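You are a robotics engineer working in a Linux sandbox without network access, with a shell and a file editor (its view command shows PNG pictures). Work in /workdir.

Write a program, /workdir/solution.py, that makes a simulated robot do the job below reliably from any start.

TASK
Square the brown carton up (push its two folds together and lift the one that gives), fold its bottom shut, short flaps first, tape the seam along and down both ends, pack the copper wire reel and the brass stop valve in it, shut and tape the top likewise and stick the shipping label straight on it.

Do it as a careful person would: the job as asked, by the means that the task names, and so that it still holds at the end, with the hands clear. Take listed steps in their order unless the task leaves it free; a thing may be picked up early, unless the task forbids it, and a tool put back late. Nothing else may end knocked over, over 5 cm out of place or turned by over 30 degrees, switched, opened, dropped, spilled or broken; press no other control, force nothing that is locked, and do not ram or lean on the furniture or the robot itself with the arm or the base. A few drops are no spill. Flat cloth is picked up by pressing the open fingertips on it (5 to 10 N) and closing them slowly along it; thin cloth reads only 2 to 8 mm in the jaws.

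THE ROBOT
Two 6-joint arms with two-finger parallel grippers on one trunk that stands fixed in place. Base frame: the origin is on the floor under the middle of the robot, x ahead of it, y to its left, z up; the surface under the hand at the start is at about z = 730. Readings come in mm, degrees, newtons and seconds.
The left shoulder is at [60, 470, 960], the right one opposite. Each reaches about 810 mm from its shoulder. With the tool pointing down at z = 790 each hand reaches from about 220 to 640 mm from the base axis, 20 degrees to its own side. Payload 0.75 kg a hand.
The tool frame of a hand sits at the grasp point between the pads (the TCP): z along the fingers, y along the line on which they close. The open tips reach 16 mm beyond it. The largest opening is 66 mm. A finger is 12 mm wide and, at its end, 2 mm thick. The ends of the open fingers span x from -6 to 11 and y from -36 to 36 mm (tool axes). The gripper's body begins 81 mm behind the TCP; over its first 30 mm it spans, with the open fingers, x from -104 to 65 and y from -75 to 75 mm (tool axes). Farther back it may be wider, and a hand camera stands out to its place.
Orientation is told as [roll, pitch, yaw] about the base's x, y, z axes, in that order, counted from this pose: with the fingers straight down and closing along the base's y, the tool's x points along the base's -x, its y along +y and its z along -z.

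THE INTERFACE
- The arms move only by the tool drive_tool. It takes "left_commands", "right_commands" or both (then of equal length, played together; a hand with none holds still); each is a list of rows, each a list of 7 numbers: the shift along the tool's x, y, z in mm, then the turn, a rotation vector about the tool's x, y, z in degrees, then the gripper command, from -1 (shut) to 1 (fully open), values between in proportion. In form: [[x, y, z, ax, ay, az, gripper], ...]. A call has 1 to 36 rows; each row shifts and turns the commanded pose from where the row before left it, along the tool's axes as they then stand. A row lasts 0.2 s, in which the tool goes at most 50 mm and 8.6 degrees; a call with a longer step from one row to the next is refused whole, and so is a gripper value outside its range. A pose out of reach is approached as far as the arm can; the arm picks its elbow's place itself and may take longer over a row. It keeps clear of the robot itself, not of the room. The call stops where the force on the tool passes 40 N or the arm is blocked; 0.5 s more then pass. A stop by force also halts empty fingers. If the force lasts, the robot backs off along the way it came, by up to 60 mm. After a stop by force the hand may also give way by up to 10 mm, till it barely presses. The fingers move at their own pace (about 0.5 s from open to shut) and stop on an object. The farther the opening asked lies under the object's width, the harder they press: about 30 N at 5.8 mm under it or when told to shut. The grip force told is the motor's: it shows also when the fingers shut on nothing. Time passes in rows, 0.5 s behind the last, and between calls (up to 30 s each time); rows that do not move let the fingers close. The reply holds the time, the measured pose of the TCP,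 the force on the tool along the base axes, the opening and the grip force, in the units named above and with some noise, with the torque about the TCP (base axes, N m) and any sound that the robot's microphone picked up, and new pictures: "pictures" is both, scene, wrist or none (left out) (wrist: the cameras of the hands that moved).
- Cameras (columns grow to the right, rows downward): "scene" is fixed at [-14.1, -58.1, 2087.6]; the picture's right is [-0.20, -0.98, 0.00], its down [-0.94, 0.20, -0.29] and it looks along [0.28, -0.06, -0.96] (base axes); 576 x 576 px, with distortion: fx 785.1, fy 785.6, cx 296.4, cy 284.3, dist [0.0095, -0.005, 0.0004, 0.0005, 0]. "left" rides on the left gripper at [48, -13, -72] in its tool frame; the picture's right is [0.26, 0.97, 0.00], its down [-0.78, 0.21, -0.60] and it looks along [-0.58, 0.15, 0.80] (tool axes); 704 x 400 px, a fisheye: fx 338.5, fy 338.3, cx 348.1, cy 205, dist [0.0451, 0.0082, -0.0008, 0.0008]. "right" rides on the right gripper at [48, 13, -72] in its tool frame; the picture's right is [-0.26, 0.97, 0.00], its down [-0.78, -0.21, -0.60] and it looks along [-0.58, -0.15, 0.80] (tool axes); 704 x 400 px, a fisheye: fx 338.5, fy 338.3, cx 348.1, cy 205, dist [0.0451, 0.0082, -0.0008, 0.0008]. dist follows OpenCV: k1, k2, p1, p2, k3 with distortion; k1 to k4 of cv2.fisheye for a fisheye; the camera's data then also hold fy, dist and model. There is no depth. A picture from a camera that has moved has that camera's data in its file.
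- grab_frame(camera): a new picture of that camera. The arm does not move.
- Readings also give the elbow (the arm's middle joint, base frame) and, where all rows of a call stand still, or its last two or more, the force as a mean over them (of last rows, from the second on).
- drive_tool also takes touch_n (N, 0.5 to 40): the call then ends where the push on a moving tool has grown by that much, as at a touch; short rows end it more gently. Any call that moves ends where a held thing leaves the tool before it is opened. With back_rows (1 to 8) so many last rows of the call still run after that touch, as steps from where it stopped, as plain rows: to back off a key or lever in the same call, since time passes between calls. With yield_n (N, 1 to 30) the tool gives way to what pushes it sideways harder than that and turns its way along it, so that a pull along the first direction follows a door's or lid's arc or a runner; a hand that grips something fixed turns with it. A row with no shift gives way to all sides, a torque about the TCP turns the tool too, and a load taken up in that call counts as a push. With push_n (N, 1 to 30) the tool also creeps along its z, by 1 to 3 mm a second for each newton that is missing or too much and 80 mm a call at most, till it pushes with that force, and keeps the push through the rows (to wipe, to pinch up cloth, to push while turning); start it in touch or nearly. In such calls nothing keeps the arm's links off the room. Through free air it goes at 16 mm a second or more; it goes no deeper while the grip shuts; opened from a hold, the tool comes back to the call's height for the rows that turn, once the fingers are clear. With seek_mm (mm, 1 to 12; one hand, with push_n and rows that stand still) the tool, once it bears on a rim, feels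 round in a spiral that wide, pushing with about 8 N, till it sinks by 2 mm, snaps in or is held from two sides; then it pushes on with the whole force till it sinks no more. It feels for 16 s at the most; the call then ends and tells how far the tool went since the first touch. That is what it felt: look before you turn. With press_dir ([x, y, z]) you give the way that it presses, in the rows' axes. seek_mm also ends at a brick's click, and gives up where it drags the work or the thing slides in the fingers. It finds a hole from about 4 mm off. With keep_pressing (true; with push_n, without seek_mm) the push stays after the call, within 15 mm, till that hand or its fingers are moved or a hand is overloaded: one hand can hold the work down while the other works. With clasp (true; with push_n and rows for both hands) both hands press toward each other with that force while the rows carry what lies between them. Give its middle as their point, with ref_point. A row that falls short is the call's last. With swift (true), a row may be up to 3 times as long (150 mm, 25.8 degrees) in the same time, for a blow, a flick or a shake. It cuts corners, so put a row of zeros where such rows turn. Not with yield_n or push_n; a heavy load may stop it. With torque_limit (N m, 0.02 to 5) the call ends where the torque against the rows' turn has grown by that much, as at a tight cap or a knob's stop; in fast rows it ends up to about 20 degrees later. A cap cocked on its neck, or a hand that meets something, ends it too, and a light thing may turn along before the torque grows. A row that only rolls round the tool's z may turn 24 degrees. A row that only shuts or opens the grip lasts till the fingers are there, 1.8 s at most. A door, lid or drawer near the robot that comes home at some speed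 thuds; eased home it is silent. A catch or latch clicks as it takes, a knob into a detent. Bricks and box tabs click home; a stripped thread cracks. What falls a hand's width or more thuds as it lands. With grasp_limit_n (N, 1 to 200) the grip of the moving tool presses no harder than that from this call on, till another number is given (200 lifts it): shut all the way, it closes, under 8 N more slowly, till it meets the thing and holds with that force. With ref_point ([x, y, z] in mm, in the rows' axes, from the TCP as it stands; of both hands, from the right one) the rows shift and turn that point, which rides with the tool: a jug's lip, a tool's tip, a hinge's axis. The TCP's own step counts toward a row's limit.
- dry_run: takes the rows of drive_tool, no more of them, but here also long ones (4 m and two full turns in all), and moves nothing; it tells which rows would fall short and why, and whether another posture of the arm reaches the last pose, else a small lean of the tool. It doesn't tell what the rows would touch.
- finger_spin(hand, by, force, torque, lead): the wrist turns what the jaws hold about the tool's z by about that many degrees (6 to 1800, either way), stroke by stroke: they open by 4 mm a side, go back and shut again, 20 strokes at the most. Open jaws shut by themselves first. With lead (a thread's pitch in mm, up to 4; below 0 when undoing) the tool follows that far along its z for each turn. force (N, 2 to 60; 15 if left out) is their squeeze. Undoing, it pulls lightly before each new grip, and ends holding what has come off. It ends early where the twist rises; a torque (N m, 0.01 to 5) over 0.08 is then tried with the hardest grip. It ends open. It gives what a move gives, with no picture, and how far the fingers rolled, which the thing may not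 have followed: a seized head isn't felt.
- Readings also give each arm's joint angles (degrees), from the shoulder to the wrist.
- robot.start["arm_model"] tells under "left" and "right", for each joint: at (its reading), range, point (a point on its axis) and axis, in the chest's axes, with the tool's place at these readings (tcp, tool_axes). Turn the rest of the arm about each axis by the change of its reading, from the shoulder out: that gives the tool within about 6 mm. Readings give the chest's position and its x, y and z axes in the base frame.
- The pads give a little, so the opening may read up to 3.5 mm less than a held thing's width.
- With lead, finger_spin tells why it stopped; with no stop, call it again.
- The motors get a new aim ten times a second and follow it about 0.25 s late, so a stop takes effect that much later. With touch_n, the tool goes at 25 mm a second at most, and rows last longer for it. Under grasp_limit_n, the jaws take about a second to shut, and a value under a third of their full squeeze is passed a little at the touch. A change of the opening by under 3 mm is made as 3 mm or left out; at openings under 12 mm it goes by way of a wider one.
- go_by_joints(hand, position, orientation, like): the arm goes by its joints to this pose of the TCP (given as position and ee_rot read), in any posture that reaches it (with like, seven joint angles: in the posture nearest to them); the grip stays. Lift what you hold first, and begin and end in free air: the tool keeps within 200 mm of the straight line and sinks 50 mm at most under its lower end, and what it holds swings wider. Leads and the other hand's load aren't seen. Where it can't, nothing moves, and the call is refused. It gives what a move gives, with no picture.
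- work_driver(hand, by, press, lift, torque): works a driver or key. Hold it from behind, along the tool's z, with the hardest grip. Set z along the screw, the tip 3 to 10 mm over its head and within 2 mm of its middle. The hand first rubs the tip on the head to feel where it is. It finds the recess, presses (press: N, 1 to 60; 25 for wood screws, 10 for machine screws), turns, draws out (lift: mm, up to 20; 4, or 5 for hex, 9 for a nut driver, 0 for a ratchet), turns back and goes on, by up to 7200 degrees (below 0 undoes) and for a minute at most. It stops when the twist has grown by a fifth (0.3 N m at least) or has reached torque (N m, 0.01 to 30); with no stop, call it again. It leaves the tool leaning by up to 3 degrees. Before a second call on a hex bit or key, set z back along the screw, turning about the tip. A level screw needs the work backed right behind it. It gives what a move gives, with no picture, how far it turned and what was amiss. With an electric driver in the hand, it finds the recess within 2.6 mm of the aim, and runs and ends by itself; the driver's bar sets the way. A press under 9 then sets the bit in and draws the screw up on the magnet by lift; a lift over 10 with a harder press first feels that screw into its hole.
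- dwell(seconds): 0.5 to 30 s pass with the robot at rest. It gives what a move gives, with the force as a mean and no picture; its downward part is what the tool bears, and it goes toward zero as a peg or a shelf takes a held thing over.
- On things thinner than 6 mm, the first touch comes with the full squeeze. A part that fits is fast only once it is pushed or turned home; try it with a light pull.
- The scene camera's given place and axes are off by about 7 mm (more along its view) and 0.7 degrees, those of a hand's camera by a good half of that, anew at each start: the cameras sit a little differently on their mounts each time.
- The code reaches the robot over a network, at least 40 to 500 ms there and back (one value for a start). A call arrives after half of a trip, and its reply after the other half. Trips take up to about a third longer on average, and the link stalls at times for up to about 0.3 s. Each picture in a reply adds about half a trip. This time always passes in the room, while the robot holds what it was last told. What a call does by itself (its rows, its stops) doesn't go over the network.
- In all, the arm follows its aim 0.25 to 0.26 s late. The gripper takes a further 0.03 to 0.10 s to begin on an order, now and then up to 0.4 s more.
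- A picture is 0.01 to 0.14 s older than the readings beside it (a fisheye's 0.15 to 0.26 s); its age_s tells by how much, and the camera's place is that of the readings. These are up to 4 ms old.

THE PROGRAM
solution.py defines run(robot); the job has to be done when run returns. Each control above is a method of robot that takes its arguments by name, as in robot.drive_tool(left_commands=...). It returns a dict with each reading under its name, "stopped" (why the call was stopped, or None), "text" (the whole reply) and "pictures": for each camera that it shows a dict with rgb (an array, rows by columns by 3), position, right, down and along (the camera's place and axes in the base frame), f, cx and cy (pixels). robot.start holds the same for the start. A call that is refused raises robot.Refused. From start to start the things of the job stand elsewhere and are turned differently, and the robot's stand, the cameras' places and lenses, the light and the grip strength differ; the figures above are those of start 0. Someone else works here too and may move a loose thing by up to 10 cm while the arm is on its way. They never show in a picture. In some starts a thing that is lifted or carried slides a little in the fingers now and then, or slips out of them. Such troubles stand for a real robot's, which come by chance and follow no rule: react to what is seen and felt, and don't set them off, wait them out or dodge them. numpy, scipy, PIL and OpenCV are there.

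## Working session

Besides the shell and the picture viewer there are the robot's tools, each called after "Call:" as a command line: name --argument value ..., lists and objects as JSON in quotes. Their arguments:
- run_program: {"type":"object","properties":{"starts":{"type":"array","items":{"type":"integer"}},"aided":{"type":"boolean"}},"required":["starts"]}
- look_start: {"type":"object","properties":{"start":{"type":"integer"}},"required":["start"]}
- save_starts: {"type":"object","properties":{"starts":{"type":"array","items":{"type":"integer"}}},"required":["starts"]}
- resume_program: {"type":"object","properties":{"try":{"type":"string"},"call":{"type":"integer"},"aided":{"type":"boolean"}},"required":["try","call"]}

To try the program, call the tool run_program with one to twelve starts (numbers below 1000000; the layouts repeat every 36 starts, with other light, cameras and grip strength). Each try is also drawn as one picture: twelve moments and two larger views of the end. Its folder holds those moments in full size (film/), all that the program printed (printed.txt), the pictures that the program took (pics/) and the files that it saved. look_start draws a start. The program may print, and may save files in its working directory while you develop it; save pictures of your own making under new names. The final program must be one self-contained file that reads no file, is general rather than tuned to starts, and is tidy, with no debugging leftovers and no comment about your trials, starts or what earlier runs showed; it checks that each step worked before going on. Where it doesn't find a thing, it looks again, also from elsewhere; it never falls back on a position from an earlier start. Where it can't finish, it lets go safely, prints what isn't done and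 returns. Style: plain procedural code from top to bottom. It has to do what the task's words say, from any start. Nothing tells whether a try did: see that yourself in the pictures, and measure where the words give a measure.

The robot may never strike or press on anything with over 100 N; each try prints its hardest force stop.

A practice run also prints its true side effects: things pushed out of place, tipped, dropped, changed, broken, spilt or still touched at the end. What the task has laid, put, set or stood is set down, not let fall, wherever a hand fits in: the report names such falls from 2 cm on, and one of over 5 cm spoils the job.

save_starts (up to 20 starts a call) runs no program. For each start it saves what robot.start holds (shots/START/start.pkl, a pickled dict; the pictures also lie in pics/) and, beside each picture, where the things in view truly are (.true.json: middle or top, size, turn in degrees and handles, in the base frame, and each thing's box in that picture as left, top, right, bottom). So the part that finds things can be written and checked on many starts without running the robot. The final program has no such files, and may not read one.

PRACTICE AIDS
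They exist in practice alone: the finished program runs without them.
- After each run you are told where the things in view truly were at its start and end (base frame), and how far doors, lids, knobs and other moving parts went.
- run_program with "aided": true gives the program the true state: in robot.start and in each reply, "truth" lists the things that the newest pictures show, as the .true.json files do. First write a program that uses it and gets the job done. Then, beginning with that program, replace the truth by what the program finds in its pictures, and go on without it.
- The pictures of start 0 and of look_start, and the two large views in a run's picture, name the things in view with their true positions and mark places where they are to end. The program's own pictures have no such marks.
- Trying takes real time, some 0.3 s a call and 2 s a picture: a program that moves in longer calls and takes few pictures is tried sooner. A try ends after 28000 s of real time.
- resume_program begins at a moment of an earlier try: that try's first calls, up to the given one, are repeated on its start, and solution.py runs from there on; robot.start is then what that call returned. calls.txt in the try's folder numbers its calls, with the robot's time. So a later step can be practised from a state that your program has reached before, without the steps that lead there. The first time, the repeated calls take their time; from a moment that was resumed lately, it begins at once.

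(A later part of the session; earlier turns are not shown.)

```bash
cd /workdir; cat src/d_plan.py
```

```text
# ---------------------------------------------------------------- the things
# The standing carton has its own axes: x along its seam, from the middle of its foot. Its sides, each with a flap,
# are numbered: 0 the far end, 1 the near end, 2 the left side, 3 the right side.

THINGS = {}  # the place of each thing
GOODS = {"reel": 53, "valve": 31}  # what is to be packed, and the width of its top rim
PACKED = {"reel": (22, 38), "valve": (12, 27)}  # how far from the carton's middle they go: out of the end flaps' swing
ROLLED = set()  # those of them that lie on their sides
GOODS_LOAD = 2, 30 * Z  # their weight, and where it hangs on the tool
BODIES = {"flat carton": [((75, 0, 7), (374, 254, 14))], "reel": [((0, 0, 19), (50, 50, 38))],
          "valve": [((0, 0, 14), (72, 28, 28)), ((0, 0, 35), (30, 30, 12))],
          "gun": [((-89, -17, 29), (130, 22, 34)), ((36, 8, 29), (100, 100, 58)), ((118, -38, 28), (72, 52, 56))],
          "label": [((0, 26, 37), (120, 118, 75)), ((0, 0, 73), (76, 114, 6))]}
UPSIDE_DOWN, UPRIGHT = 126.5, 52.5  # how high the middle of the walls stands
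LABEL_Y = 26  # the label goes this far left of the seam
FIRM_X = 285  # from here on there is surely table
NEAREST_Y = 62  # a thing that lies farther right is in the way of the standing carton


def own(place, points):
    """Points that are given in a thing's own axes, in the base frame."""
    return place[:3] + np.array(points, float) @ rot(Z, place[3]).T


def body_points(name):
    return [shell(*np.column_stack([np.subtract(middle, np.divide(size, 2)), np.add(middle, np.divide(size, 2))]).ravel())
            for middle, size in BODIES[name]]


def body(name, place):
    return [solid(own(place, middle), size, rot(Z, place[3])) for middle, size in BODIES[name]]


def note(name, place):
    THINGS[name], ROOM[name] = place, body(name, place)


def side_of(place, waist, side, shear=0):
    """The middle of a flap's hinge, and the way from there into the carton."""
    s = 1 - 2 * (side % 2)
    middle, inward = (112 * s * X, -s * heading(shear)) if side < 2 else (77 * s * heading(90 + shear), -s * Y)
    return own(place, middle + (waist + (46.5 if side < 2 else 50.5)) * Z), rot(Z, place[3]) @ inward


# ---------------------------------------------------------------- the ways of the hands

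FOLD_EDGE = np.array([-3, 0, 16.0])  # the edge of the fingertips that bears on a fold
OFF_MIDDLE = 16  # the folds are held this much toward the bottom flaps
OPENING = [  # shear, squeeze, slope of the diagonal, height, lean of each hand, share of the way to where it is to stand
    (2, 15, 0, 0, 65, 65, 0), (10, 15, 4, 12, 65, 65, 0), (20, 14, 9, 28, 65, 65, 0), (40, 11, 16, 50, 60, 65, 0),
    (60, 8, 24, 68, 60, 65, 0), (75, 6, 15, 100, 42, 52, 0), (85, 6, 0, 150, 28, 40, 0.3), (105, 6, 0, 185, 22, 42, 0.7),
    (135, 6, 0, 215, 20, 44, 1), (135, 12, 0, 230, 20, 44, 1), (135, 12, 0, 245, 15, 15, 1)]
GUN_GRIP = np.array([-36, 17, 34.0]), DOWN  # the gun's pose in the tool's axes
GUN_LOAD = 4.3, GUN_GRIP[0] + GUN_GRIP[1] @ [20, -8, 26]
ROLLER = np.array([141, -50.5, 28])
LEANS = {LEFT: (0, -10, -20, 10, 20, -30), RIGHT: (-20, -10, 0, -30)}  # for the reel and the valve
TAIL = {UPSIDE_DOWN: 48, UPRIGHT: 44}  # how far down the end walls the tape goes; the top's must not meet the bottom's


def whole(stages):
    return sum(stages.values(), [])


def unzip(pairs):
    return [pair[0] for pair in pairs], [pair[1] for pair in pairs]


def at_folds(middle, along, up, shear, squeeze, leans, wide=0, dip=0):
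    """Both hands on the two folds that are pushed together."""
    span = np.sqrt(220**2 + 150**2 + 2 * 220 * 150 * cos(shear)) + shear / 30 + wide
    turns = [frame(s * cos(lean) * along - sin(lean) * up, -s * sin(lean) * along - cos(lean) * up)
             for s, lean in zip((1, -1), leans)]
    turns[0] = rot(np.cross(Z, turns[0][:, 2]), dip) @ turns[0]
    return [(middle - s * along * span / 2 - axes @ FOLD_EDGE - off * along, axes, s * squeeze * along)
            for s, axes, off in zip((1, -1), turns, (20 * sin(dip), 0))]


def beside_folds(flat, height, wide):
    return at_folds(own(flat, [75, -OFF_MIDDLE, 4.6 + height]), heading(flat[3]), Z, 2, 0, (65, 65), wide)


def pressed(pair, *forces):
    """A pair of waypoints at which the hands also press down."""
    return [(p, axes, push - force * Z) for (p, axes, push), force in zip(pair, forces)]


def opening_way(flat, stand):
    """From the first push on the folds to the carton hanging over the place where it is to stand, open and overbent."""
    start, way = own(flat, [75, -OFF_MIDDLE, 4]), []
    for shear, squeeze, slope, height, *leans, share in OPENING:
        along = heading(flat[3] + share * (-90 - flat[3]))
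        way.append(at_folds(start + share * (stand[:3] - start) * [1, 1, 0] + height * Z, cos(slope) * along + sin(slope) * Z,
                            cos(slope) * Z - sin(slope) * along, shear, squeeze, leans))
    return way


def standing_way(place):
    """Turns the open carton bottom up, sets it down and lets it spring back."""
    over, along = place[:3] + 253 * Z, heading(place[3] - 141)
    up, seat = np.cross(Z, along), place[:3] + (UPSIDE_DOWN + OFF_MIDDLE) * Z
    return ([at_folds(over, -Y, rot(Y, roll) @ Z, 135, 12, (15 - roll / 9,) * 2) for roll in (45, 90)],
            [at_folds(seat + height * Z, along, up, 135, 10, (-8, 8), 0, dip) for height, dip in ((50, 0), (15, 9), (1, 9))],
            [at_folds(seat + height * Z, along, up, shear, 0, (-8, 8), 0, dip)
             for shear, height, dip in ((135, 1, 9), (105, 1, 9), (88, 10, 15), (85, 90, 20))])


def drag_way(hand, flat, goal, point):
    """Upright fingers that press on a point of the flat carton and slide it to the goal."""
    places = np.linspace(flat, goal, 5)
    rows = [(flat, 90, 0), (flat, 20, 0), (flat, 10, 3), *[(place, 10, 10) for place in places], (goal, 10, 0), (goal, 90, 0)]
    axes = rot(np.cross(Z, SHOULDER[hand][0] - flat[:3]), 7) @ DOWN
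    return [(own(place, [*point, height]) - axes @ TIP, axes, -press * Z) for place, height, press in rows]


def inner_finger(hinge, inward, tip, slope, turn, push):
    """The hand across a wall, pointing out of the carton, with the tip of its inner finger at a point."""
    axes = frame(-cos(slope) * inward - sin(slope) * Z, turn * np.cross(Z, inward))
    tip = hinge + tip[0] * inward + tip[1] * Z - 33 * (sin(slope) * inward - cos(slope) * Z)
    return tip - axes @ TIP, axes, -push * Z


def short_flap_way(hinge, inward, turn):
    """Folds an end flap in with the back of the inner finger; then the jaws straddle the wall and overbend it."""
    way = []
    for angle, reach, slope, off, push in ((0, 58, 50, 32, 0), (0, 58, 55, 8, 0), (0, 58, 55, 0, 3), (15, 58, 55, 0, 5),
                                           (30, 58, 55, 0, 6), (50, 58, 65, 0, 6), (70, 52, 75, 0, 7), (90, 48, 80, 0, 8)):
        along, out = np.array([sin(angle), cos(angle)]), np.array([-cos(angle), sin(angle)])
        flank = np.array([cos(slope - 20), sin(slope - 20)])
        tip = reach * along if angle + slope > 110 else 76 * along - (76 - reach) * flank + off * flank[::-1] * [-1, 1]
        way.append(inner_finger(hinge, inward, tip + 2 * out + 2 * np.array([-sin(slope), cos(slope)]), slope, turn, push))
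    return way + [inner_finger(hinge, inward, tip, slope, turn, push)
                  for tip, slope, push in (((45.5, -28), 80, 8), ((52, 30), 75, 0), ((60, 100), 70, 0))]


def long_flaps_way(place, waist, shear, angles):
    """Both hands fold the side flaps in, from the angles at which they stand; in the last row they let go."""
    way = []
    for share, off, push in ((0, 35, 0), (0, 6, 0), (0.15, 0, 2), (0.35, 0, 4), (0.55, 0, 5), (0.75, 0, 7), (1, 0, 8), (1, 0, 11),
                             (1, 70, 0)):
        way.append([])
        for side, first, x in zip((2, 3), np.minimum(angles, 45), (-60, -46)):
            hinge, inward = side_of(place, waist, side, shear)
            angle = first + share * (90 - first)
            out = sin(angle) * Z - cos(angle) * inward
            tip = hinge + x * heading(place[3]) + 58 * (cos(angle) * Z + sin(angle) * inward) + (2 + off) * out
            way[-1].append((*stick(tip, azimuth(inward), 30 + min(angle, 0) / 2), -push * out))
    return way


def spread_way(place):
    """Both hands bend the side flaps of the top outward."""
    way = []
    for angle, off, push in ((0, 40, 0), (0, 6, 0), (10, 0, 2), (25, 0, 3), (40, 0, 4), (55, 0, 4), (40, 0, 0), (25, 0, 0),
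                             (20, 40, 0)):
        way.append([])
        for side in (2, 3):
            hinge, inward = side_of(place, UPRIGHT, side)
            rim = hinge + 76 * (cos(angle) * Z - sin(angle) * inward) + 2 * (sin(angle) * Z + cos(angle) * inward)
            flank, up = cos(35) * inward - sin(35) * Z, cos(35) * Z + sin(35) * inward
            tip = rim + 18 * flank + off * up + 6 * (sin(55) * inward + cos(55) * Z)
            way[-1].append((*stick(tip, azimuth(inward), 55), -push * up))
    return way


def gun_lifting_way(gun, grip, shift):
    """From the gun lying flat to the gun on edge in the air. Its nose bears on the table till it is on edge;
    first it slides there by a shift of its place."""
    way = []
    for roll, pitch, lift, share in ((0, 0, 0, 0), (5, 5, 0, 0.1), (15, 8, 0, 1), (35, 17, 0, 1), (55, 25, 0, 1), (75, 33, 0, 1),
                                     (90, 38, 0, 1), (90, 38, 20, 1), (90, 38, 130, 1)):
        axes, foot = rot(Z, gun[3] + share * shift[3]) @ rot(Y, pitch) @ rot(X, roll), ROLLER * [1, 1, 0]
        origin = own(gun, foot) + share * shift[:3] + (lift + 11 * np.sqrt(1 - min(axes[2, 2]**2, 1))) * Z - axes @ foot
        way.append((origin - axes @ grip[1].T @ grip[0], axes @ grip[1].T))
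    return way


def strip_way(place, waist, grip, pry=22):
    """The stages of laying a strip from the far end to the near one. To press the roller on a wall the hand rolls
    by pry against the handle, for the jaws bear the more twist the farther they are pried open."""
    top, onward, low = own(place, (waist + 52.5) * Z), -heading(place[3]), -TAIL[waist]
    stages = dict(  # the roller along the seam and over the top, the gun's lean, the push along the seam and down, the roll
        coming=[(-165, 30, 15, 0, 0, 0), (-150, low, 15, 0, 0, 0), (-135, low, 12, 0, 0, 0)],
        starting=[(-126.5, low, 12, 5, 0, -pry)],
        rising=[(-126.5, -10, 12, 5, 0, -pry - 3), (-127, -8, 12, 1, 0, 0), (-128, 2, 14, 1, 0, 0), (-125, 12, 17, 0, 0, 0),
                (-116, 18, 20, 0, 0, 0), (-106, 18, 25, 0, 0, 0)],
        first=[(-102, 12.5, 27, 0, 5, 0), (-60, 12.5, 35, 0, 6, 0), (-30, 12.5, 40, 0, 6, 0)],
        second=[(40, 12.5, 45, 0, 7, 0), (100, 12.5, 45, 0, 7, 0)],
        rounding=[(116, 12.5, 48, 0, 7, 0), (125, 12.5, 57, 0, 0, 0), (134, 5, 58, 0, 0, 0), (137, -12, 58, 0, 0, 0)],
        bearing=[(128, -12, 58, -5, 0, pry)],
        falling=[(128, low + 4, 58, -5, 0, pry + 3)],
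        cutting=[(128, low + 4, lean, -5, 0, pry + 3) for lean in (48, 43, 38, 32)],
        leaving=[(128, low, 44, 0, 0, 0), (158, low, 44, 0, 0, 0), (160, 50, 35, 0, 0, 0)])

    def waypoint(along, height, lean, push, press, roll):
        axes = frame(np.cross(Z, onward), -cos(lean) * Z - sin(lean) * onward) @ grip[1].T
        return (top + along * onward + height * Z - axes @ (grip[0] + grip[1] @ ROLLER), rot(np.cross(Z, onward), roll) @ axes,
                push * onward - press * Z)

    return {name: [waypoint(*row) for row in stage] for name, stage in stages.items()}


def holding_way(place, waist):
    """The stages of the left hand, which holds the flaps shut ahead of the roller and the carton still behind it."""
    stages = dict(ahead=[(-60, 12, 11, 5), (-60, -11, 11, 5), (-60, -11, 5, 9)],
                  yielding=[(-60, -11, 13, 0), (-60, 60, 30, 0), (-20, 90, 30, 0)],
                  behind=[(30, 60, 30, 0), (30, 0, 20, 0), (30, 0, 5, 3), (30, 0, 5, 13)], leaving=[(30, 0, 15, 0), (30, 130, 85, 0)])
    return {name: [(*stick(own(place, [x, y, waist + 52.5 + z]), place[3] - 90, 30), -press * Z) for x, y, z, press in stage]
            for name, stage in stages.items()}


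def clasp(pivot, yaw, turned, squeeze=0, off=0):
    """Both hands on the side walls: the left one is a pivot, the open right one turns the top toward the robot."""
    across, pair = heading(yaw + 90), []
    for s, angle, slope in ((1, 180, 15), (-1, 90 + turned, turned / 6)):
        down = rot(across, -angle) @ Z
        axes = frame(sin(slope) * down - s * cos(slope) * across, down)
        bearing = [2.5 - 5.5 * min(slope / 5, 1), 0, 16]
        pair.append((pivot + s * (79 + off) * across - axes @ bearing, axes, -s * squeeze * across))
    return pair


def carrying_way(start, end, turn):
    """Takes the carton at one pivot, turns it by 0 or 90 degrees and sets it down; start and end are the pivot's places."""
    def at(pivot, height, *state):
        return clasp(pivot[:3] + height * Z, pivot[3], *state)

    first = 90 - turn
    carrying = ([at(end, TABLE + 205 - end[2], turned, 9) for turned in range(0, 91, 15)] if turn else
                [at(pivot, 20, 90, 9) for pivot in np.linspace(start, end, 4)])
    return ([at(start, 25, first, 0, 40), at(start, 0, first, 0, 8)],
            [at(start, height, first, 9) for height in (0, 0, 20)], carrying + [at(end, 15, 90, 9)],
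            [at(end, -2, 90, 9), at(end, -2, 90), at(end, 0, 90, 0, 10), at(end, 20, 90, 0, 40)])


def shifted(place, point):
    return np.r_[own(place, point), place[3]]


def shifting_way(place, work, waist):
    return carrying_way(shifted(place, (waist + 40) * Z), shifted(work, (waist + 40) * Z), 0)


def tipping_way(place, work):
    """From bottom up to lying on the near end, a little short of the work place."""
    return carrying_way(shifted(place, (UPSIDE_DOWN + 18) * Z), shifted(work, [-30, 0, 114]), 90)


def righting_way(place, work):
    """From lying on the near end to upright at the work place."""
    return carrying_way(shifted(place, [41, 0, 164]), shifted(work, [-50, 0, UPRIGHT + 41]), 90)


def hold(name):
    """How wide a thing is where it is taken, and how high over its foot the fingertips then are: an upright one by its rim."""
    return (44, 9) if name in ROLLED else (GOODS[name], 30.5)


def grasp_way(name, foot, turn, lean, heights=(85, 20, 0)):
    """The hand comes down on the reel or the valve, which is at foot."""
    axes = rot(Z, turn) @ rot(Y, lean) @ DOWN
    tips = [foot[:3] + (30.5 + height if height else hold(name)[1]) * Z for height in heights]
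    return [(tip - axes @ TIP, axes) for tip in tips]


def pinch(tip, toward):
    """The left hand on the end of the label, which runs toward an azimuth; the hand itself stands askew to it."""
    axes = stick(tip, toward, 22, 90)[1]
    axes = axes @ rot(Y, -18)
    return tip - axes @ TIP, axes


def peeling_way(label):
    """The left hand comes to the overhanging end of the label, and draws the label off the feeder."""
    return [pinch(own(label, [0, y - 57, z + 75]), label[3] + 90)
            for y, z in ((-35, 110), (-25, 55), (-15, 8), (-5, 2), (15, -4), (0, 0), (-25, 6), (-60, 20), (-100, 45), (-100, 120))]


def label_way(place, aside=0, askew=0):
    """The left hand lowers the label, far end first, and in the last three rows draws back from under it.
    The label may sit aside and askew in the jaws."""
    return [pinch(own(place, [x, LABEL_Y - aside, UPRIGHT + 52.5 + z]), place[3] - askew)
            for x, z in ((-22, 110), (-22, 66), (-22, 56), (-29, 42), (-36, 26), (-40, 12), (-41, 6), (-41, 13), (-64, 15), (-68, 70))]


def dabbing_way(place):
    """The right hand presses the label on spot by spot; on the third spot it waits for the left one to let go."""
    spots = [(x, 0) for x in (46, 19, -8, -21, -34, -48, 5, 32, 57)] + [(x, y) for y in (28, -28) for x in range(-48, 58, 21)]
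    rows = [(46, 0, 70, 0)] + [(x, y, z, press) for x, y in spots for z, press in ((12, 0), (0, 5), (0, 5), (12, 0))]
    return [(*stick(own(place, [x, LABEL_Y + y, UPRIGHT + 55.5 + z]), place[3] + 90, 55), -press * Z) for x, y, z, press in rows]


# ---------------------------------------------------------------- choosing places

AMPLE = 25


def follow(hand, way):
    """Joint angles along a way, in the posture that stays farthest from the limits, and how far that is in mm."""
    first, runs = inverse(hand, way[0]), []
    for q in () if first is None else (first, flipped(first)):
        run = [q]
        for pose in way[1:]:
            run.append(inverse(hand, pose, run[-1]))
            if run[-1] is None:
                return None, -1
        steady = 100 - np.abs(np.diff(run, axis=0, prepend=[q])).max()
        runs.append((run, 4 * min(np.min(run - LOWEST), np.min(HIGHEST - run), np.abs(run)[:, 4].min(), steady, 15)))
    return max(runs, key=lambda pair: pair[1], default=(None, -1))


def margins(hand, way, width, solids, carried=()):
    """How much room an arm has along a way: to the limits of its joints, of its reach, and to the solids."""
    yield 604 - max(norm(pose[0] - 200 * pose[1][:, 2] - SHOULDER[hand][0]) for pose in way)
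    run, slack = follow(hand, way)
    yield slack
    for q in run or ():
        yield gap(*outline(hand, q, width, list(carried)), solids)


def pair_margins(pairs, widths, solids):
    for hand, way, width in zip(HANDS, unzip(pairs), widths):
        yield from margins(hand, way, width, solids)


def roomiest(options, room_for, ample):
    """The first option that leaves ample room, or else the one that leaves the most; and how much that is."""
    most, chosen = 0, None
    for option in options:
        least = ample
        for margin in room_for(option):
            least = min(least, margin)
            if least <= most:
                break
        if least > most:
            most, chosen = least, option
        if most >= ample:
            break
    return chosen, most


def choose(options, room_for, purpose, ample=AMPLE):
    chosen, _ = roomiest(options, room_for, ample)
    if chosen is None:
        raise Trouble(f"there is no room {purpose}")
    return chosen


def entry(hand, way):
    """The joint angles from which a hand can follow a way."""
    run, slack = follow(hand, way)
    if slack <= 0:
        raise Trouble(f"a place is out of the {hand} hand's reach")
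    return run[0]


def approach(left=None, right=None):
    """Brings the hands to where their ways begin."""
    travel(*[way and entry(hand, way) for hand, way in zip(HANDS, (left, right))])


def by_nearness(places, near, weights=(1, 1, 0, 4)):
    return places[np.argsort(norm((places - near) * weights), kind="stable")]


def carried_gun(grip):
    return [part @ grip[1].T + grip[0] for part in body_points("gun")]


def best_lifting_way(gun, grip):
    def room_for(way):
        yield from margins(RIGHT, way, 20, obstacles("table", "gun", "unknown"))
        yield from (margin + 15 for margin in margins(RIGHT, way[2:], 20, obstacles("table", "gun"), carried_gun(grip)))

    shifts = by_nearness(grid(np.arange(-100, 30, 25), np.arange(0, 250, 30), [0], np.arange(0, -41, -10)), np.zeros(4))
    return choose([gun_lifting_way(gun, grip, shift) for shift in shifts], room_for, "to lift the gun")


def end_flap_margins(place, waist, solids):
    for side in (0, 1):
        yield max(min(margins(RIGHT, short_flap_way(*side_of(place, waist, side), turn), 66, solids)) for turn in (1, -1))


def work_margins(place, waist):
    """The room for all that is done to the carton at a place, with that side up."""
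    solids = obstacles("table", "beam", "flat carton", "carton")
    yield from (place[0] - FIRM_X - 90, gap(own(place, shell(-114, 114, -79, 79, 0, 100)), 0, solids) + 5)
    yield from margins(LEFT, whole(holding_way(place, waist)), 0, solids)
    strip = whole(strip_way(place, waist, GUN_GRIP))
    yield from margins(RIGHT, strip, 20, obstacles("table", "beam", "flat carton", "carton", "gun"), carried_gun(GUN_GRIP))
    yield 600 * (1.055 - max(strain(RIGHT, q, GUN_LOAD) for q in follow(RIGHT, strip)[0] or [ASIDE]))
    yield from pair_margins(long_flaps_way(place, waist, 0, (0, 0)), (0, 0), solids)
    if waist == UPSIDE_DOWN:
        yield from pair_margins(sum(tipping_way(place, place), []), (0, 50), solids)
    else:
        yield from margins(LEFT, label_way(place), 10, solids)
        yield from (margin + 6 for margin in margins(LEFT, label_way(place), 10, ROOM["beam"]))


def work_place(waist):
    places = grid(np.arange(FIRM_X + 115, 470, 15), np.arange(-200, -30, 15), [TABLE], [-5, 0, 5, 10])
    return choose(by_nearness(places, [415, -110, TABLE, 0]), lambda place: work_margins(place, waist), "for the carton")


def standing_place(work):
    """Where the carton is first stood up and has its end flaps folded."""
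    solids = obstacles("table", "flat carton", "carton")

    def room_for(place):
        yield gap(own(place, shell(-150, 150, -85, 85, 0, 100)), 0, solids) + 5
        yield from pair_margins(sum(standing_way(place), []), (40, 40), solids)
        place = place + [0, 0, 0, 6]
        yield from end_flap_margins(place, UPSIDE_DOWN, solids)
        yield from pair_margins(sum(shifting_way(place, work, UPSIDE_DOWN), []), (0, 50), solids)

    places = grid(np.arange(FIRM_X + 95, 450, 15), np.arange(-230, -30, 15), [TABLE], [15, 20, 25, 30])
    return choose(by_nearness(places, [400, -120, TABLE, 25]), room_for, "to stand the carton up", 18)


def packing_place(start):
    """Where the carton is to stand once it is turned over."""
    solids = obstacles("table", "beam", "carton")

    def room_for(place):
        yield gap(own(place, shell(-145, 114, -79, 79, 0, 100)), 0, solids) + 5
        yield from pair_margins(spread_way(place), (0, 0), solids)
        for way in righting_way(shifted(place, -6 * X), place), tipping_way(start, place):
            yield from (margin + 8 for margin in pair_margins(sum(way, []), (0, 50), solids))
        yield from end_flap_margins(place, UPRIGHT, solids)
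        yield from work_margins(place, UPRIGHT)

    places = grid(np.arange(FIRM_X + 115, 450, 15), np.arange(-160, -60, 10), [TABLE], [0, 5])
    return choose(by_nearness(places, [FIRM_X + 115, -142, TABLE, 5]), room_for, "to pack the carton", 16)


def best_grasp(hand, name, foot, leans):
    """The turn and the lean with which a hand best comes down on a thing at foot, and the room that it has."""
    def room_for(option):
        way = grasp_way(name, foot, *option)
        q = inverse(hand, way[-1])
        yield -1 if q is None else 500 * (0.985 - strain(hand, q, GOODS_LOAD))
        yield from margins(hand, way, 66, solids)

    solids, bearing = obstacles("table", name), azimuth(foot[:3] - SHOULDER[hand][0])
    turns = [bearing + s * turn for turn in range(0, 170, 24) for s in (1, -1)[:1 + (turn > 0)]]
    if name in ROLLED:
        turns = [foot[3] + turn for turn in (0, 180, 15, -15, 195, 165)]
    return roomiest([(turn, lean) for lean in leans for turn in turns], room_for, 15)


def lifting_shift(name, hand, way):
    """How far aside a thing is to be lifted, so that it clears what overhangs it."""
    points, solids = own(THINGS[name], np.vstack(body_points(name))), obstacles("table", name)

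    def room_for(shift):
        yield from (30 + gap(points + shift + height * Z, 0, solids) for height in (20, 50, 80))
        yield from (38 + margin for margin in margins(hand, [moved(pose, shift) for pose in way[:2]], hold(name)[0], solids))

    return choose([0 * X, *20 * heading(np.arange(0, 360, 45))], room_for, f"to lift the {name}", 39)


def packing_way(name, inside, lean):
    """Into the carton, diagonally across from what is inside. The hand keeps its lean, so that the thing stays upright."""
    place = CARTON["place"]
    goals = [shifted(place, [*corner * PACKED[name], 6]) for corner in grid([1, -1], [1, -1])]
    for foot in inside.values():
        goals = [max(goals, key=lambda goal: norm(goal[:2] - foot[:2]))]
    ways = [grasp_way(name, goal, place[3] + turn, lean, (205, 60, 25, 0)) for goal in goals for turn in range(0, 360, 15)]
    return choose(ways, lambda way: (margin + 6 for margin in margins(RIGHT, way, min(hold(name)[0] + 16, 66), obstacles("table"))),
                  f"to pack the {name}", 13)


def relay_place(name, lean):
    """Where the left hand, with this lean, can set a thing down for the right one to take it; None if nowhere."""
    solids = obstacles("table", name)

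    def room_for(foot):
        yield gap(foot[:3] + 20 * Z, 38, solids)
        yield best_grasp(RIGHT, name, foot, LEANS[RIGHT])[1]
        yield best_grasp(LEFT, name, foot, [lean])[1]

    feet = grid(np.arange(FIRM_X + 30, 430, 15), np.arange(NEAREST_Y + 5 - 24 * ("carton" in ROOM), 145, 12), [TABLE],
                (0, 45, 90, 135) if name in ROLLED else [0])
    return roomiest(by_nearness(feet, feet[0] + [0, 14, 0, 0], (1, 1, 0, 0)), room_for, 13)[0]


def squaring_margins(flat, stand, solids):
    yield from own(flat, [[-120, -OFF_MIDDLE, 0], [270, -OFF_MIDDLE, 0]])[:, 0] - FIRM_X
    yield from pair_margins([beside_folds(flat, 60, 20), beside_folds(flat, 0, 20)] + opening_way(flat, stand), (40, 40), solids)


def squaring_place(flat, stand):
    """The nearest place to square the flat carton up, to which it can be slid without meeting anything."""
    solids, points = obstacles("table", "flat carton"), shell(-112, 262, -127, 127, 7, 7)
    now = min(gap(own(flat, points), 0, solids), 10)

    def room_for(goal):
        yield AMPLE * (own(goal, points)[:, 1].max() <= max(own(flat, points)[:, 1].max(), THINGS["label"][1]))
        for place in np.linspace(goal, flat, 5)[:-1]:
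            yield 15 + gap(own(place, points), 0, solids) - now
        yield from squaring_margins(goal, stand, solids)

    places = grid(np.arange(310, 470, 10), np.arange(-220, 30, 10), [TABLE], np.arange(-115, -60, 5))
    return choose(by_nearness(places, flat, (1, 1, 0, 3)), room_for, "to square the carton", 15)


def sliding_ways(flat, goal):
    """Where the flat carton is slid next, and the hands' ways. If both cannot get at it, the right one brings it nearer."""
    def best_way(hand, goal, points):
        return roomiest([drag_way(hand, flat, goal, point) for point in points],
                        lambda way: margins(hand, way, 0, obstacles("table", "flat carton")), 8)

    left, left_room = best_way(LEFT, goal, [(x, y) for y in (0, -35, -90, -110) for x in (-50, -90)])
    right, right_room = best_way(RIGHT, goal, [(x, y) for y in (0, -35, 35) for x in (220, 180, 150)])
    shift = np.r_[own(goal, 75 * X) - own(flat, 75 * X), 0]
    if min(left_room, right_room) > 5 * (norm(shift) > 20):
        return goal, {LEFT: left, RIGHT: right}
    partway = flat + shift * np.clip(50 / (norm(shift) + 1), 0.5, 1)
    right = best_way(RIGHT, partway, [(75, 0), (120, 0)])[0]
    if right is None:
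        raise Trouble("there is no room to slide the carton")
    return partway, {RIGHT: right}
```

```bash
cd /workdir; cat src/a_base.py
```

```text
"""Erects a carton, tapes its bottom, packs it, tapes its top and labels it.

Lengths are in mm, angles in degrees, forces in N, places in the base frame. A pose is (position, axes);
a waypoint is a pose, with the force that the tool is to exert there as an optional third member.
"""
import re
from contextlib import suppress

import cv2
import numpy as np
from scipy.sparse import coo_matrix
from scipy.sparse.csgraph import connected_components
from scipy.spatial.transform import Rotation

X, Y, Z = np.eye(3)
LEFT, RIGHT = HANDS = ("left", "right")
SIDE = {LEFT: 1, RIGHT: -1}
OTHER = {LEFT: RIGHT, RIGHT: LEFT}
TABLE = 730.0
STATE = {}  # the robot, its last reply, and what has been found out about the room


class Trouble(Exception):
    """A step has not worked."""


# ---------------------------------------------------------------- geometry

def sin(angle):
    return np.sin(np.radians(angle))


def cos(angle):
    return np.cos(np.radians(angle))


def norm(v):
    return np.linalg.norm(v, axis=-1)


def unit(v):
    return np.asarray(v, float) / norm(v)[..., None]


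def heading(angle):
    return np.stack([cos(angle), sin(angle), 0 * cos(angle)], -1)


def azimuth(v):
    return np.degrees(np.arctan2(v[1], v[0]))


def wrap(angle, period=360):
    return (angle + period / 2) % period - period / 2


def rot(axis, angle):
    x, y, z = unit(axis)
    k = np.array([[0, -z, y], [z, 0, -x], [-y, x, 0]])
    return np.eye(3) + sin(angle) * k + (1 - cos(angle)) * k @ k


def frame(z, x):
    """Axes with this z, and with x as near to the given one as can be."""
    y = unit(np.cross(z, x))
    return np.column_stack([np.cross(y, unit(z)), y, unit(z)])


def moved(pose, shift):
    return (pose[0] + shift, *pose[1:])


def grid(*ranges):
    return np.stack(np.meshgrid(*ranges, indexing="ij"), -1).reshape(-1, len(ranges)).astype(float)


# ---------------------------------------------------------------- the arms

LINKS = np.array([[0, 0, 0], [0, 0, 0], [60, 0, 300], [0, 0, 200], [0, 0, 100], [0, 0, 0]], float)
LOWEST = np.array([-175, -104, 2, -175, -105, -175.0])
HIGHEST = np.array([175, 70, 178, 175, 126, 175.0])
STIFFNESS = np.array([1.2, 4.2, 3.8, 0.7, 1.3, 0.19])  # N m per degree
FARTHEST_LEAD = 50  # a command that lies much farther beyond the tool counts as a blocked arm
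DOWN = np.diag([-1.0, 1, -1])
TIP = np.array([2, 0, 16.0])
SHOULDER = {hand: (np.array([60.0, 470 * SIDE[hand], 960]), np.eye(3)) for hand in HANDS}  # as the readings have it
ARM = {hand: {} for hand in HANDS}
EMPTY = dict(held=None, carried=[], load=(0, TIP), point=TIP)  # what a hand holds, its outline, its weight, where it pushes


def chain(hand, q, shoulder=None):
    """The joints' points and axes, and the tool's pose, at the joint angles q."""
    (p, axes), points, directions = shoulder or ARM[hand]["shoulder"], [], []
    roll = -SIDE[hand] * Z
    for link, axis, angle in zip(LINKS, (roll, Y, Y, roll, Y, roll), q):
        p = p + axes @ link
        points.append(p)
        directions.append(axes @ axis)
        axes = axes @ rot(axis, angle)
    return np.array(points), np.array(directions), p + 200 * axes[:, 2], axes


def forward(hand, q, shoulder=None):
    return chain(hand, q, shoulder)[2:]


def inverse(hand, pose, near=None, shoulder=None):
    """Joint angles for a pose, in the posture nearest to near; None if it is too far."""
    p, axes = shoulder or ARM[hand]["shoulder"]
    w = (pose[0] - 200 * pose[1][:, 2] - p) @ axes
    d, upper, fore, crank = norm(w), np.hypot(60, 300), 300, np.arctan2(60, 300)
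    if not 60 < d < upper + fore - 0.5:
        return None
    q2 = np.arctan2(np.hypot(w[0], w[1]), w[2]) - np.arccos((upper**2 + d**2 - fore**2) / (2 * upper * d)) - crank
    q3 = np.pi - np.arccos((upper**2 + fore**2 - d**2) / (2 * upper * fore)) + crank
    m = (axes @ rot(Z, azimuth(w)) @ rot(Y, np.degrees(q2 + q3))).T @ pose[1]
    s = -SIDE[hand]
    q = np.degrees([s * np.arctan2(w[1], w[0]), q2, q3, s * np.arctan2(m[1, 2], m[0, 2]),
                    np.arccos(np.clip(m[2, 2], -1, 1)), s * np.arctan2(m[2, 1], -m[2, 0])])
    return q if near is None or np.abs(q - near).sum() <= np.abs(flipped(q) - near).sum() else flipped(q)


def flipped(q):
    """The other posture of the wrist for the same pose."""
    return np.r_[q[:3], wrap(q[3] + 180), -q[4], wrap(q[5] + 180)]


def within(q, margin=0):
    return q is not None and (q > LOWEST + margin).all() and (q < HIGHEST - margin).all()


def lever(hand, q, point):
    """The matrix that turns a force at a point of the tool into joint torques."""
    points, axes, p, tool = chain(hand, q)
    return np.cross(axes, p + tool @ point - points) / 1000


def moments(hand, q):
    """The moments of the arm's own weight about its joints, in N m."""
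    points, axes, _, tool = chain(hand, q)
    index = np.arange(6)[:, None]
    arms = (points[4] + tool @ [-15, 0, 80] - points
            + 0.7 * (points[4] - points) * (index < 3) + 0.8 * (points[2] - points) * (index < 2))
    return (np.cross(arms, -0.0118 * Z) * axes).sum(1)


def strain(hand, q, load):
    """The share of its strength that the shoulder needs to raise the arm with a load."""
    return (moments(hand, q)[1] - load[0] * lever(hand, q, load[1])[1, 2]) / 15.7


def droop(hand, q):
    """How far the joints sag under the arm's weight and its load, and their dead band."""
    moment, (weight, middle) = moments(hand, q), ARM[hand]["load"]
    sag = moment * [0, 0.1034, 0.068, 0.466, 0.339, 0] - weight * lever(hand, q, middle) @ Z / STIFFNESS
    return sag, np.array([0.14, 0.27 + 0.0483 * abs(moment[1]), 0.43, 0.22, 0.18, 0.2])


def read_joints(hand):
    """The joint angles as read, refined by the finer reading of the tool's pose."""
    reply = STATE["reply"]
    q = np.array(reply[hand + "_joint angles"])[[0, 1, 3, 4, 5, 6]]
    axes = Rotation.from_euler("xyz", reply[hand + "_ee_rot"], degrees=True).as_matrix() @ DOWN
    fine = inverse(hand, (np.array(reply[hand + "_position"]), axes), q, SHOULDER[hand])
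    return fine if fine is not None and np.abs(fine - q).max() < 0.5 else q


def joints(hand):
    return read_joints(hand) + ARM[hand]["offset"]


def actual(hand, point=TIP):
    """Where a point of the tool has got to."""
    p, axes = forward(hand, joints(hand))
    return p + axes @ point


def aimed(hand):
    return forward(hand, ARM[hand]["aim"])


def opening(hand):
    return STATE["reply"][hand + "_gripper_width"]


def call(control, **arguments):
    reply = getattr(STATE["robot"], control)(**arguments)
    STATE["reply"] = {**STATE["reply"], **reply}
    STATE["sounds"] += str(reply.get("heard") or "")
    return reply


def by_joints(hand, q):
    """Sends an arm to the joint angles q by its joints; tells whether it went."""
    arm = ARM[hand]
    read = q - arm["offset"] - droop(hand, q)[0]
    p, axes = forward(hand, read, SHOULDER[hand])
    try:
        call("go_by_joints", hand=hand, position=p.tolist(), like=np.insert(read, 2, 0).tolist(),
             orientation=Rotation.from_matrix(axes @ DOWN).as_euler("xyz", degrees=True).tolist())
    except STATE["robot"].Refused:
        return False
    arm.update(aim=q, lead=np.zeros(6), push=np.zeros(3), command=(p, axes))
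    return True


def anchor(hand):
    """Makes the commanded pose known, as that which keeps the arm where it is."""
    if not by_joints(hand, joints(hand)):
        ARM[hand].update(aim=joints(hand), lead=np.zeros(6), push=np.zeros(3),
                         command=forward(hand, read_joints(hand), SHOULDER[hand]))


def next_row(hand, q, push, lead):
    """The row that brings the soft arm to the joint angles q, pushing with the given force."""
    arm = ARM[hand]
    sag, band = droop(hand, q)
    if lead:
        arm["lead"] = np.clip(arm["lead"] + 2 * (q - arm["aim"]), -band, band)
    beyond = lever(hand, q, arm["point"]) @ push / STIFFNESS
    beyond *= FARTHEST_LEAD / max(1000 * norm(np.radians(beyond) @ lever(hand, q, np.zeros(3))), FARTHEST_LEAD)
    goal = forward(hand, q + arm["lead"] - arm["offset"] - sag + beyond, SHOULDER[hand])
    p, axes = arm["command"]
    shift = axes.T @ (goal[0] - p)
    turn = Rotation.from_matrix(axes.T @ goal[1]).as_rotvec(degrees=True)
    shift, turn = shift * 49.5 / max(norm(shift), 49.5), turn * 8.5 / max(norm(turn), 8.5)
    arm.update(aim=q, push=push, command=(p + axes @ shift, axes @ Rotation.from_rotvec(turn, True).as_matrix()))
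    return [*shift.tolist(), *turn.tolist(), float(np.clip(arm["jaws"] / 33 - 1, -1, 1))]


def paced(tracks):
    """The tracks with rows put in where a shoulder rises with little strength to spare."""
    angles = {hand: np.array([ARM[hand]["aim"]] + [q for q, _ in track]) for hand, track in tracks.items()}
    splits = np.max([-np.diff(way[:, 1]) / np.interp([strain(hand, q, ARM[hand]["load"]) for q in way[:-1]], [0.86, 0.98], [7, 1.2])
                     for hand, way in angles.items()], 0)
    return {hand: [(q, push) for before, (after, push), n in zip(angles[hand], track, splits)
                   for q in np.linspace(before, after, max(int(n), 0) + 2)[1:]] for hand, track in tracks.items()}


def play(tracks, lead=True):
    """Plays a list of (joint angles, push) for each hand, a row for each."""
    tracks = paced(tracks)
    while any(tracks.values()):
        rows = {hand + "_commands": [next_row(hand, q, push, lead) for q, push in track[:36]]
                for hand, track in tracks.items()}
        reply, played = call("drive_tool", **rows), 36
        cause = reply["stopped"] or "out of reach" * ("out of reach" in reply["text"])
        if cause:
            for hand in HANDS:
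                anchor(hand)
            if "left the tool" not in cause or any(ARM[hand]["held"] in ("gun", "reel", "valve") for hand in tracks):
                raise Trouble(f"a move was cut short ({cause})")
            played = int(re.search(r"\d+", cause)[0])
        tracks = {hand: track[played:] for hand, track in tracks.items()}


def count_rows(a, b, step, turn):
    angle = np.degrees(np.arccos(np.clip((np.trace(a[1].T @ b[1]) - 1) / 2, -1, 1)))
    return int(np.ceil(max(norm(b[0] - a[0]) / step, angle / turn, 1)))


def go(left=None, right=None, step=25, turn=5, still=0, lead=True):
    """Moves the hands together in straight lines through their waypoints; step and turn are a row's."""
    ways = {hand: [way] if isinstance(way, tuple) else way for hand, way in zip(HANDS, (left, right)) if way}
    last = {hand: (*aimed(hand), ARM[hand]["push"]) for hand in ways}
    tracks = {hand: [(ARM[hand]["aim"], ARM[hand]["push"])] for hand in ways}
    for waypoints in zip(*ways.values()):
        goal = {hand: (*waypoint, np.zeros(3))[:3] for hand, waypoint in zip(ways, waypoints)}
        rows = max(max(count_rows(last[hand], goal[hand], step, turn),
                       int(np.ceil(norm(goal[hand][2] - last[hand][2]) / 3))) for hand in ways)
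        for hand, track in tracks.items():
            a, b = last[hand], goal[hand]
            twist = Rotation.from_matrix(a[1].T @ b[1]).as_rotvec()
            for k in np.arange(1, rows + 1) / rows:
                pose = a[0] + k * (b[0] - a[0]), a[1] @ Rotation.from_rotvec(k * twist).as_matrix()
                q = inverse(hand, pose, track[-1][0])
                if not within(q) or np.abs(q - track[-1][0]).max() > 60:
                    raise Trouble(f"the {hand} hand cannot reach {pose[0].round()}")
                track.append((q, a[2] + k * (b[2] - a[2])))
        last = goal
    play({hand: track[1:] + track[-1:] * still for hand, track in tracks.items()}, lead)


def set_jaws(hand, width, rows=3):
    """Opens or shuts the jaws with the arm at rest; with no rows, they move during the next move."""
    ARM[hand]["jaws"] = width
    if rows:
        play({hand: [(ARM[hand]["aim"], ARM[hand]["push"])] * rows})


def stick(tip, toward, slope, roll=0):
    """The pose with the fingertips at tip, pointing toward an azimuth and down by slope."""
    axes = frame(cos(slope) * heading(toward) - sin(slope) * Z, -sin(slope) * heading(toward) - cos(slope) * Z)
    axes = axes @ rot(Z, roll)
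    return tip - axes @ TIP, axes


# ---------------------------------------------------------------- keeping clear

def solid(middle, size, axes=np.eye(3)):
    return np.array(middle, float), axes, np.array(size, float) / 2


def shell(x0, x1, y0, y1, z0, z1, pitch=22):
    """Points on the surface of a block."""
    points = grid(*[np.linspace(a, b, int(np.ceil((b - a) / pitch)) + 1) for a, b in ((x0, x1), (y0, y1), (z0, z1))])
    return points[((points == [x0, y0, z0]) | (points == [x1, y1, z1])).any(1)]


FINGER = np.array([[x, y, z] for z in range(16, -53, -17)
                   for x in np.linspace(-3 - 0.37 * (16 - z), 8 + 0.32 * (16 - z), 3)
                   for y in (0, 2 + 0.37 * (16 - z))])
PALM = {hand: [shell(-25, 25, -76, 76, -99, -73), shell(-113, -60, -27, 27, -138, -93),
               shell(44, 65, -13 * SIDE[hand] - 14, -13 * SIDE[hand] + 14, -94, -72),
               shell(-60, -25, -20, 20, -133, -85), shell(-34, 34, -34, 34, -160, -100, 34)] for hand in HANDS}
ROOM = {"table": [solid((600, 0, TABLE - 100), (900, 3000, 200))], "beam": [solid((0, 0, 770), (350, 1400, 112))],
        "arm bases": [solid(p - 110 * Z, (110, 110, 100)) for p, _ in SHOULDER.values()],
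        "leaflets": [solid((662, 0, TABLE - 29), (120, 3000, 900), rot(Y, 29))]}


def obstacles(*without):
    return [block for name, blocks in ROOM.items() if name not in without for block in blocks]


def fingers(width):
    finger = FINGER + width / 2 * Y
    return [finger, finger * [1, -1, 1]]


def outline(hand, q, width=None, carried=None):
    """Points all over the arm, the hand and what it carries, and a radius for each."""
    points, _, p, axes = chain(hand, q)
    parts = PALM[hand] + (fingers(ARM[hand]["jaws"]) + ARM[hand]["carried"] if width is None else fingers(width) + carried)
    tool = np.vstack(parts) @ axes.T + p
    links = np.vstack([np.linspace(points[1], points[2], 7)[1:], np.linspace(points[2], points[4], 9),
                       p - 170 * axes[:, 2]])
    return np.vstack([tool, links]), np.r_[np.zeros(len(tool)), np.full(len(links), 40.0)]


def distance(points, block):
    beyond = np.abs((points - block[0]) @ block[1]) - block[2]
    return norm(np.maximum(beyond, 0)) + np.minimum(beyond.max(-1), 0)


def gap(points, radii, solids):
    return min((distance(points, block) - radii).min() for block in solids)


def arm_solids(hand, q):
    points, _, p, axes = chain(hand, q)
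    parts = [((0, 0, -28), (56, 90, 90)), ((20, 0, -86), (90, 152, 28)), ((-45, 0, -115), (140, 60, 55)),
             ((0, 0, -165), (76, 76, 130))]
    parts += [((part.max(0) + part.min(0)) / 2, np.ptp(part, axis=0)) for part in ARM[hand]["carried"]]
    links = [solid((a + b) / 2, (70, 70, norm(b - a) + 60), frame(b - a, np.cross(b - a, Z) + 1e-6))
             for a, b in (points[[1, 2]], points[[2, 4]])]
    return [solid(p + axes @ middle, size, axes) for middle, size in parts] + links


def joint_rows(hand, a, b):
    rows = 1
    while True:
        angles = np.linspace(a, b, rows + 1)
        poses = [forward(hand, q) for q in angles]
        if all(count_rows(u, v, 42, 7.5) == 1 for u, v in zip(poses, poses[1:])):
            return list(angles[1:])
        rows += 1 + rows // 8


def route(hand, a, b, solids):
    """Joint angles, row by row, that lead from a to b around the solids."""
    ends = [(points, gap(points, radii, solids)) for points, radii in (outline(hand, a), outline(hand, b))]

    def free(u, v):
        for q in np.linspace(u, v, int(np.abs(v - u).max() / 3) + 2):
            points, radii = outline(hand, q)
            if gap(points, radii, solids) < min(30, *[g - 3 + 0.15 * norm(points - end).max() for end, g in ends]):
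                return False
        return True

    def around(q):
        p, axes = forward(hand, q)
        home = unit((SHOULDER[hand][0] - p) * [1, 1, 0])
        near = [inverse(hand, (p + k * way, axes), q)
                for k in (50, 100, 160, 230) for way in (Z, -axes[:, 2], unit(Z + home), home)]
        return [q] + [c for c in near if within(c) and np.abs(c - q).max() < 70 and free(q, c)][:8]

    def length(way):
        return np.abs(np.diff(way, axis=0) * [2, 2, 2, 1, 1, 0.5]).max(1).sum()

    ways = [[a, b]]
    if not free(a, b):
        starts, goals, mean = around(a), around(b), (a + b) / 2
        high = [np.r_[mean[0] - back, lift, mean[3:]] for back in (0, 25, 50) for lift in ((-10, 80), (-35, 100))]
        ways = sorted(([a, u, v, b] for u in starts for v in goals), key=length)
        ways += sorted(([a, u, m, v, b] for u in starts[:5] for v in goals[:5] for m in high), key=length)
    for way in ways:
        if all(free(u, v) for u, v in zip(way[1:-2], way[2:-1])):
            return [q for u, v in zip(way, way[1:]) if norm(u - v) > 1e-6 for q in joint_rows(hand, u, v)] or [b]
    raise Trouble(f"there is no free way for the {hand} hand")


def sweep(ways):
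    """Plays ways of joint angles. Where a wrist is nearly straight, rows would lose the posture: joints take over."""
    bent = np.all([np.abs(way)[:, 4] > 9 for way in ways.values()], 0)
    for part in np.split(np.arange(len(bent)), np.flatnonzero(np.diff(bent)) + 1):
        if bent[part[0]]:
            play({hand: [(way[k], np.zeros(3)) for k in [*part, part[-1]]] for hand, way in ways.items()})
        elif not all(by_joints(hand, way[min(part[-1] + 1, len(way) - 1)]) for hand, way in ways.items()):
            raise Trouble("a wrist cannot turn over")


def travel(left=None, right=None):
    """Brings the hands through free air to poses or joint angles, together where their ways lie apart."""
    goals = {hand: inverse(hand, goal) if isinstance(goal, tuple) else np.array(goal, float)
             for hand, goal in zip(HANDS, (left, right)) if goal is not None}
    for hand, q in goals.items():
        if not within(q):
            raise Trouble(f"a place is out of the {hand} hand's reach")
    room = obstacles()
    if len(goals) == 2:
        ways = {hand: route(hand, ARM[hand]["aim"], goals[hand], room) for hand in HANDS}
        rows = max(map(len, ways.values()))
        ways = {hand: way + way[-1:] * (rows - len(way)) for hand, way in ways.items()}
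        apart = [gap(*outline(LEFT, a), arm_solids(RIGHT, b)) for a, b in zip(ways[LEFT], ways[RIGHT])]
        if min(apart) > min(40, apart[0] - 3, apart[-1] - 3):
            return sweep(ways)
    for hand in sorted(goals, key=lambda h: -gap(*outline(h, goals[h]), arm_solids(OTHER[h], ARM[OTHER[h]]["aim"]))):
        sweep({hand: route(hand, ARM[hand]["aim"], goals[hand], room + arm_solids(OTHER[hand], ARM[OTHER[hand]]["aim"]))})


def wake(robot):
    STATE.update(robot=robot, reply=robot.start, sounds="", errors=np.zeros(42))
    for hand in HANDS:
        ARM[hand].update(offset=np.zeros(6), shoulder=SHOULDER[hand], jaws=66, **EMPTY)
        anchor(hand)
```

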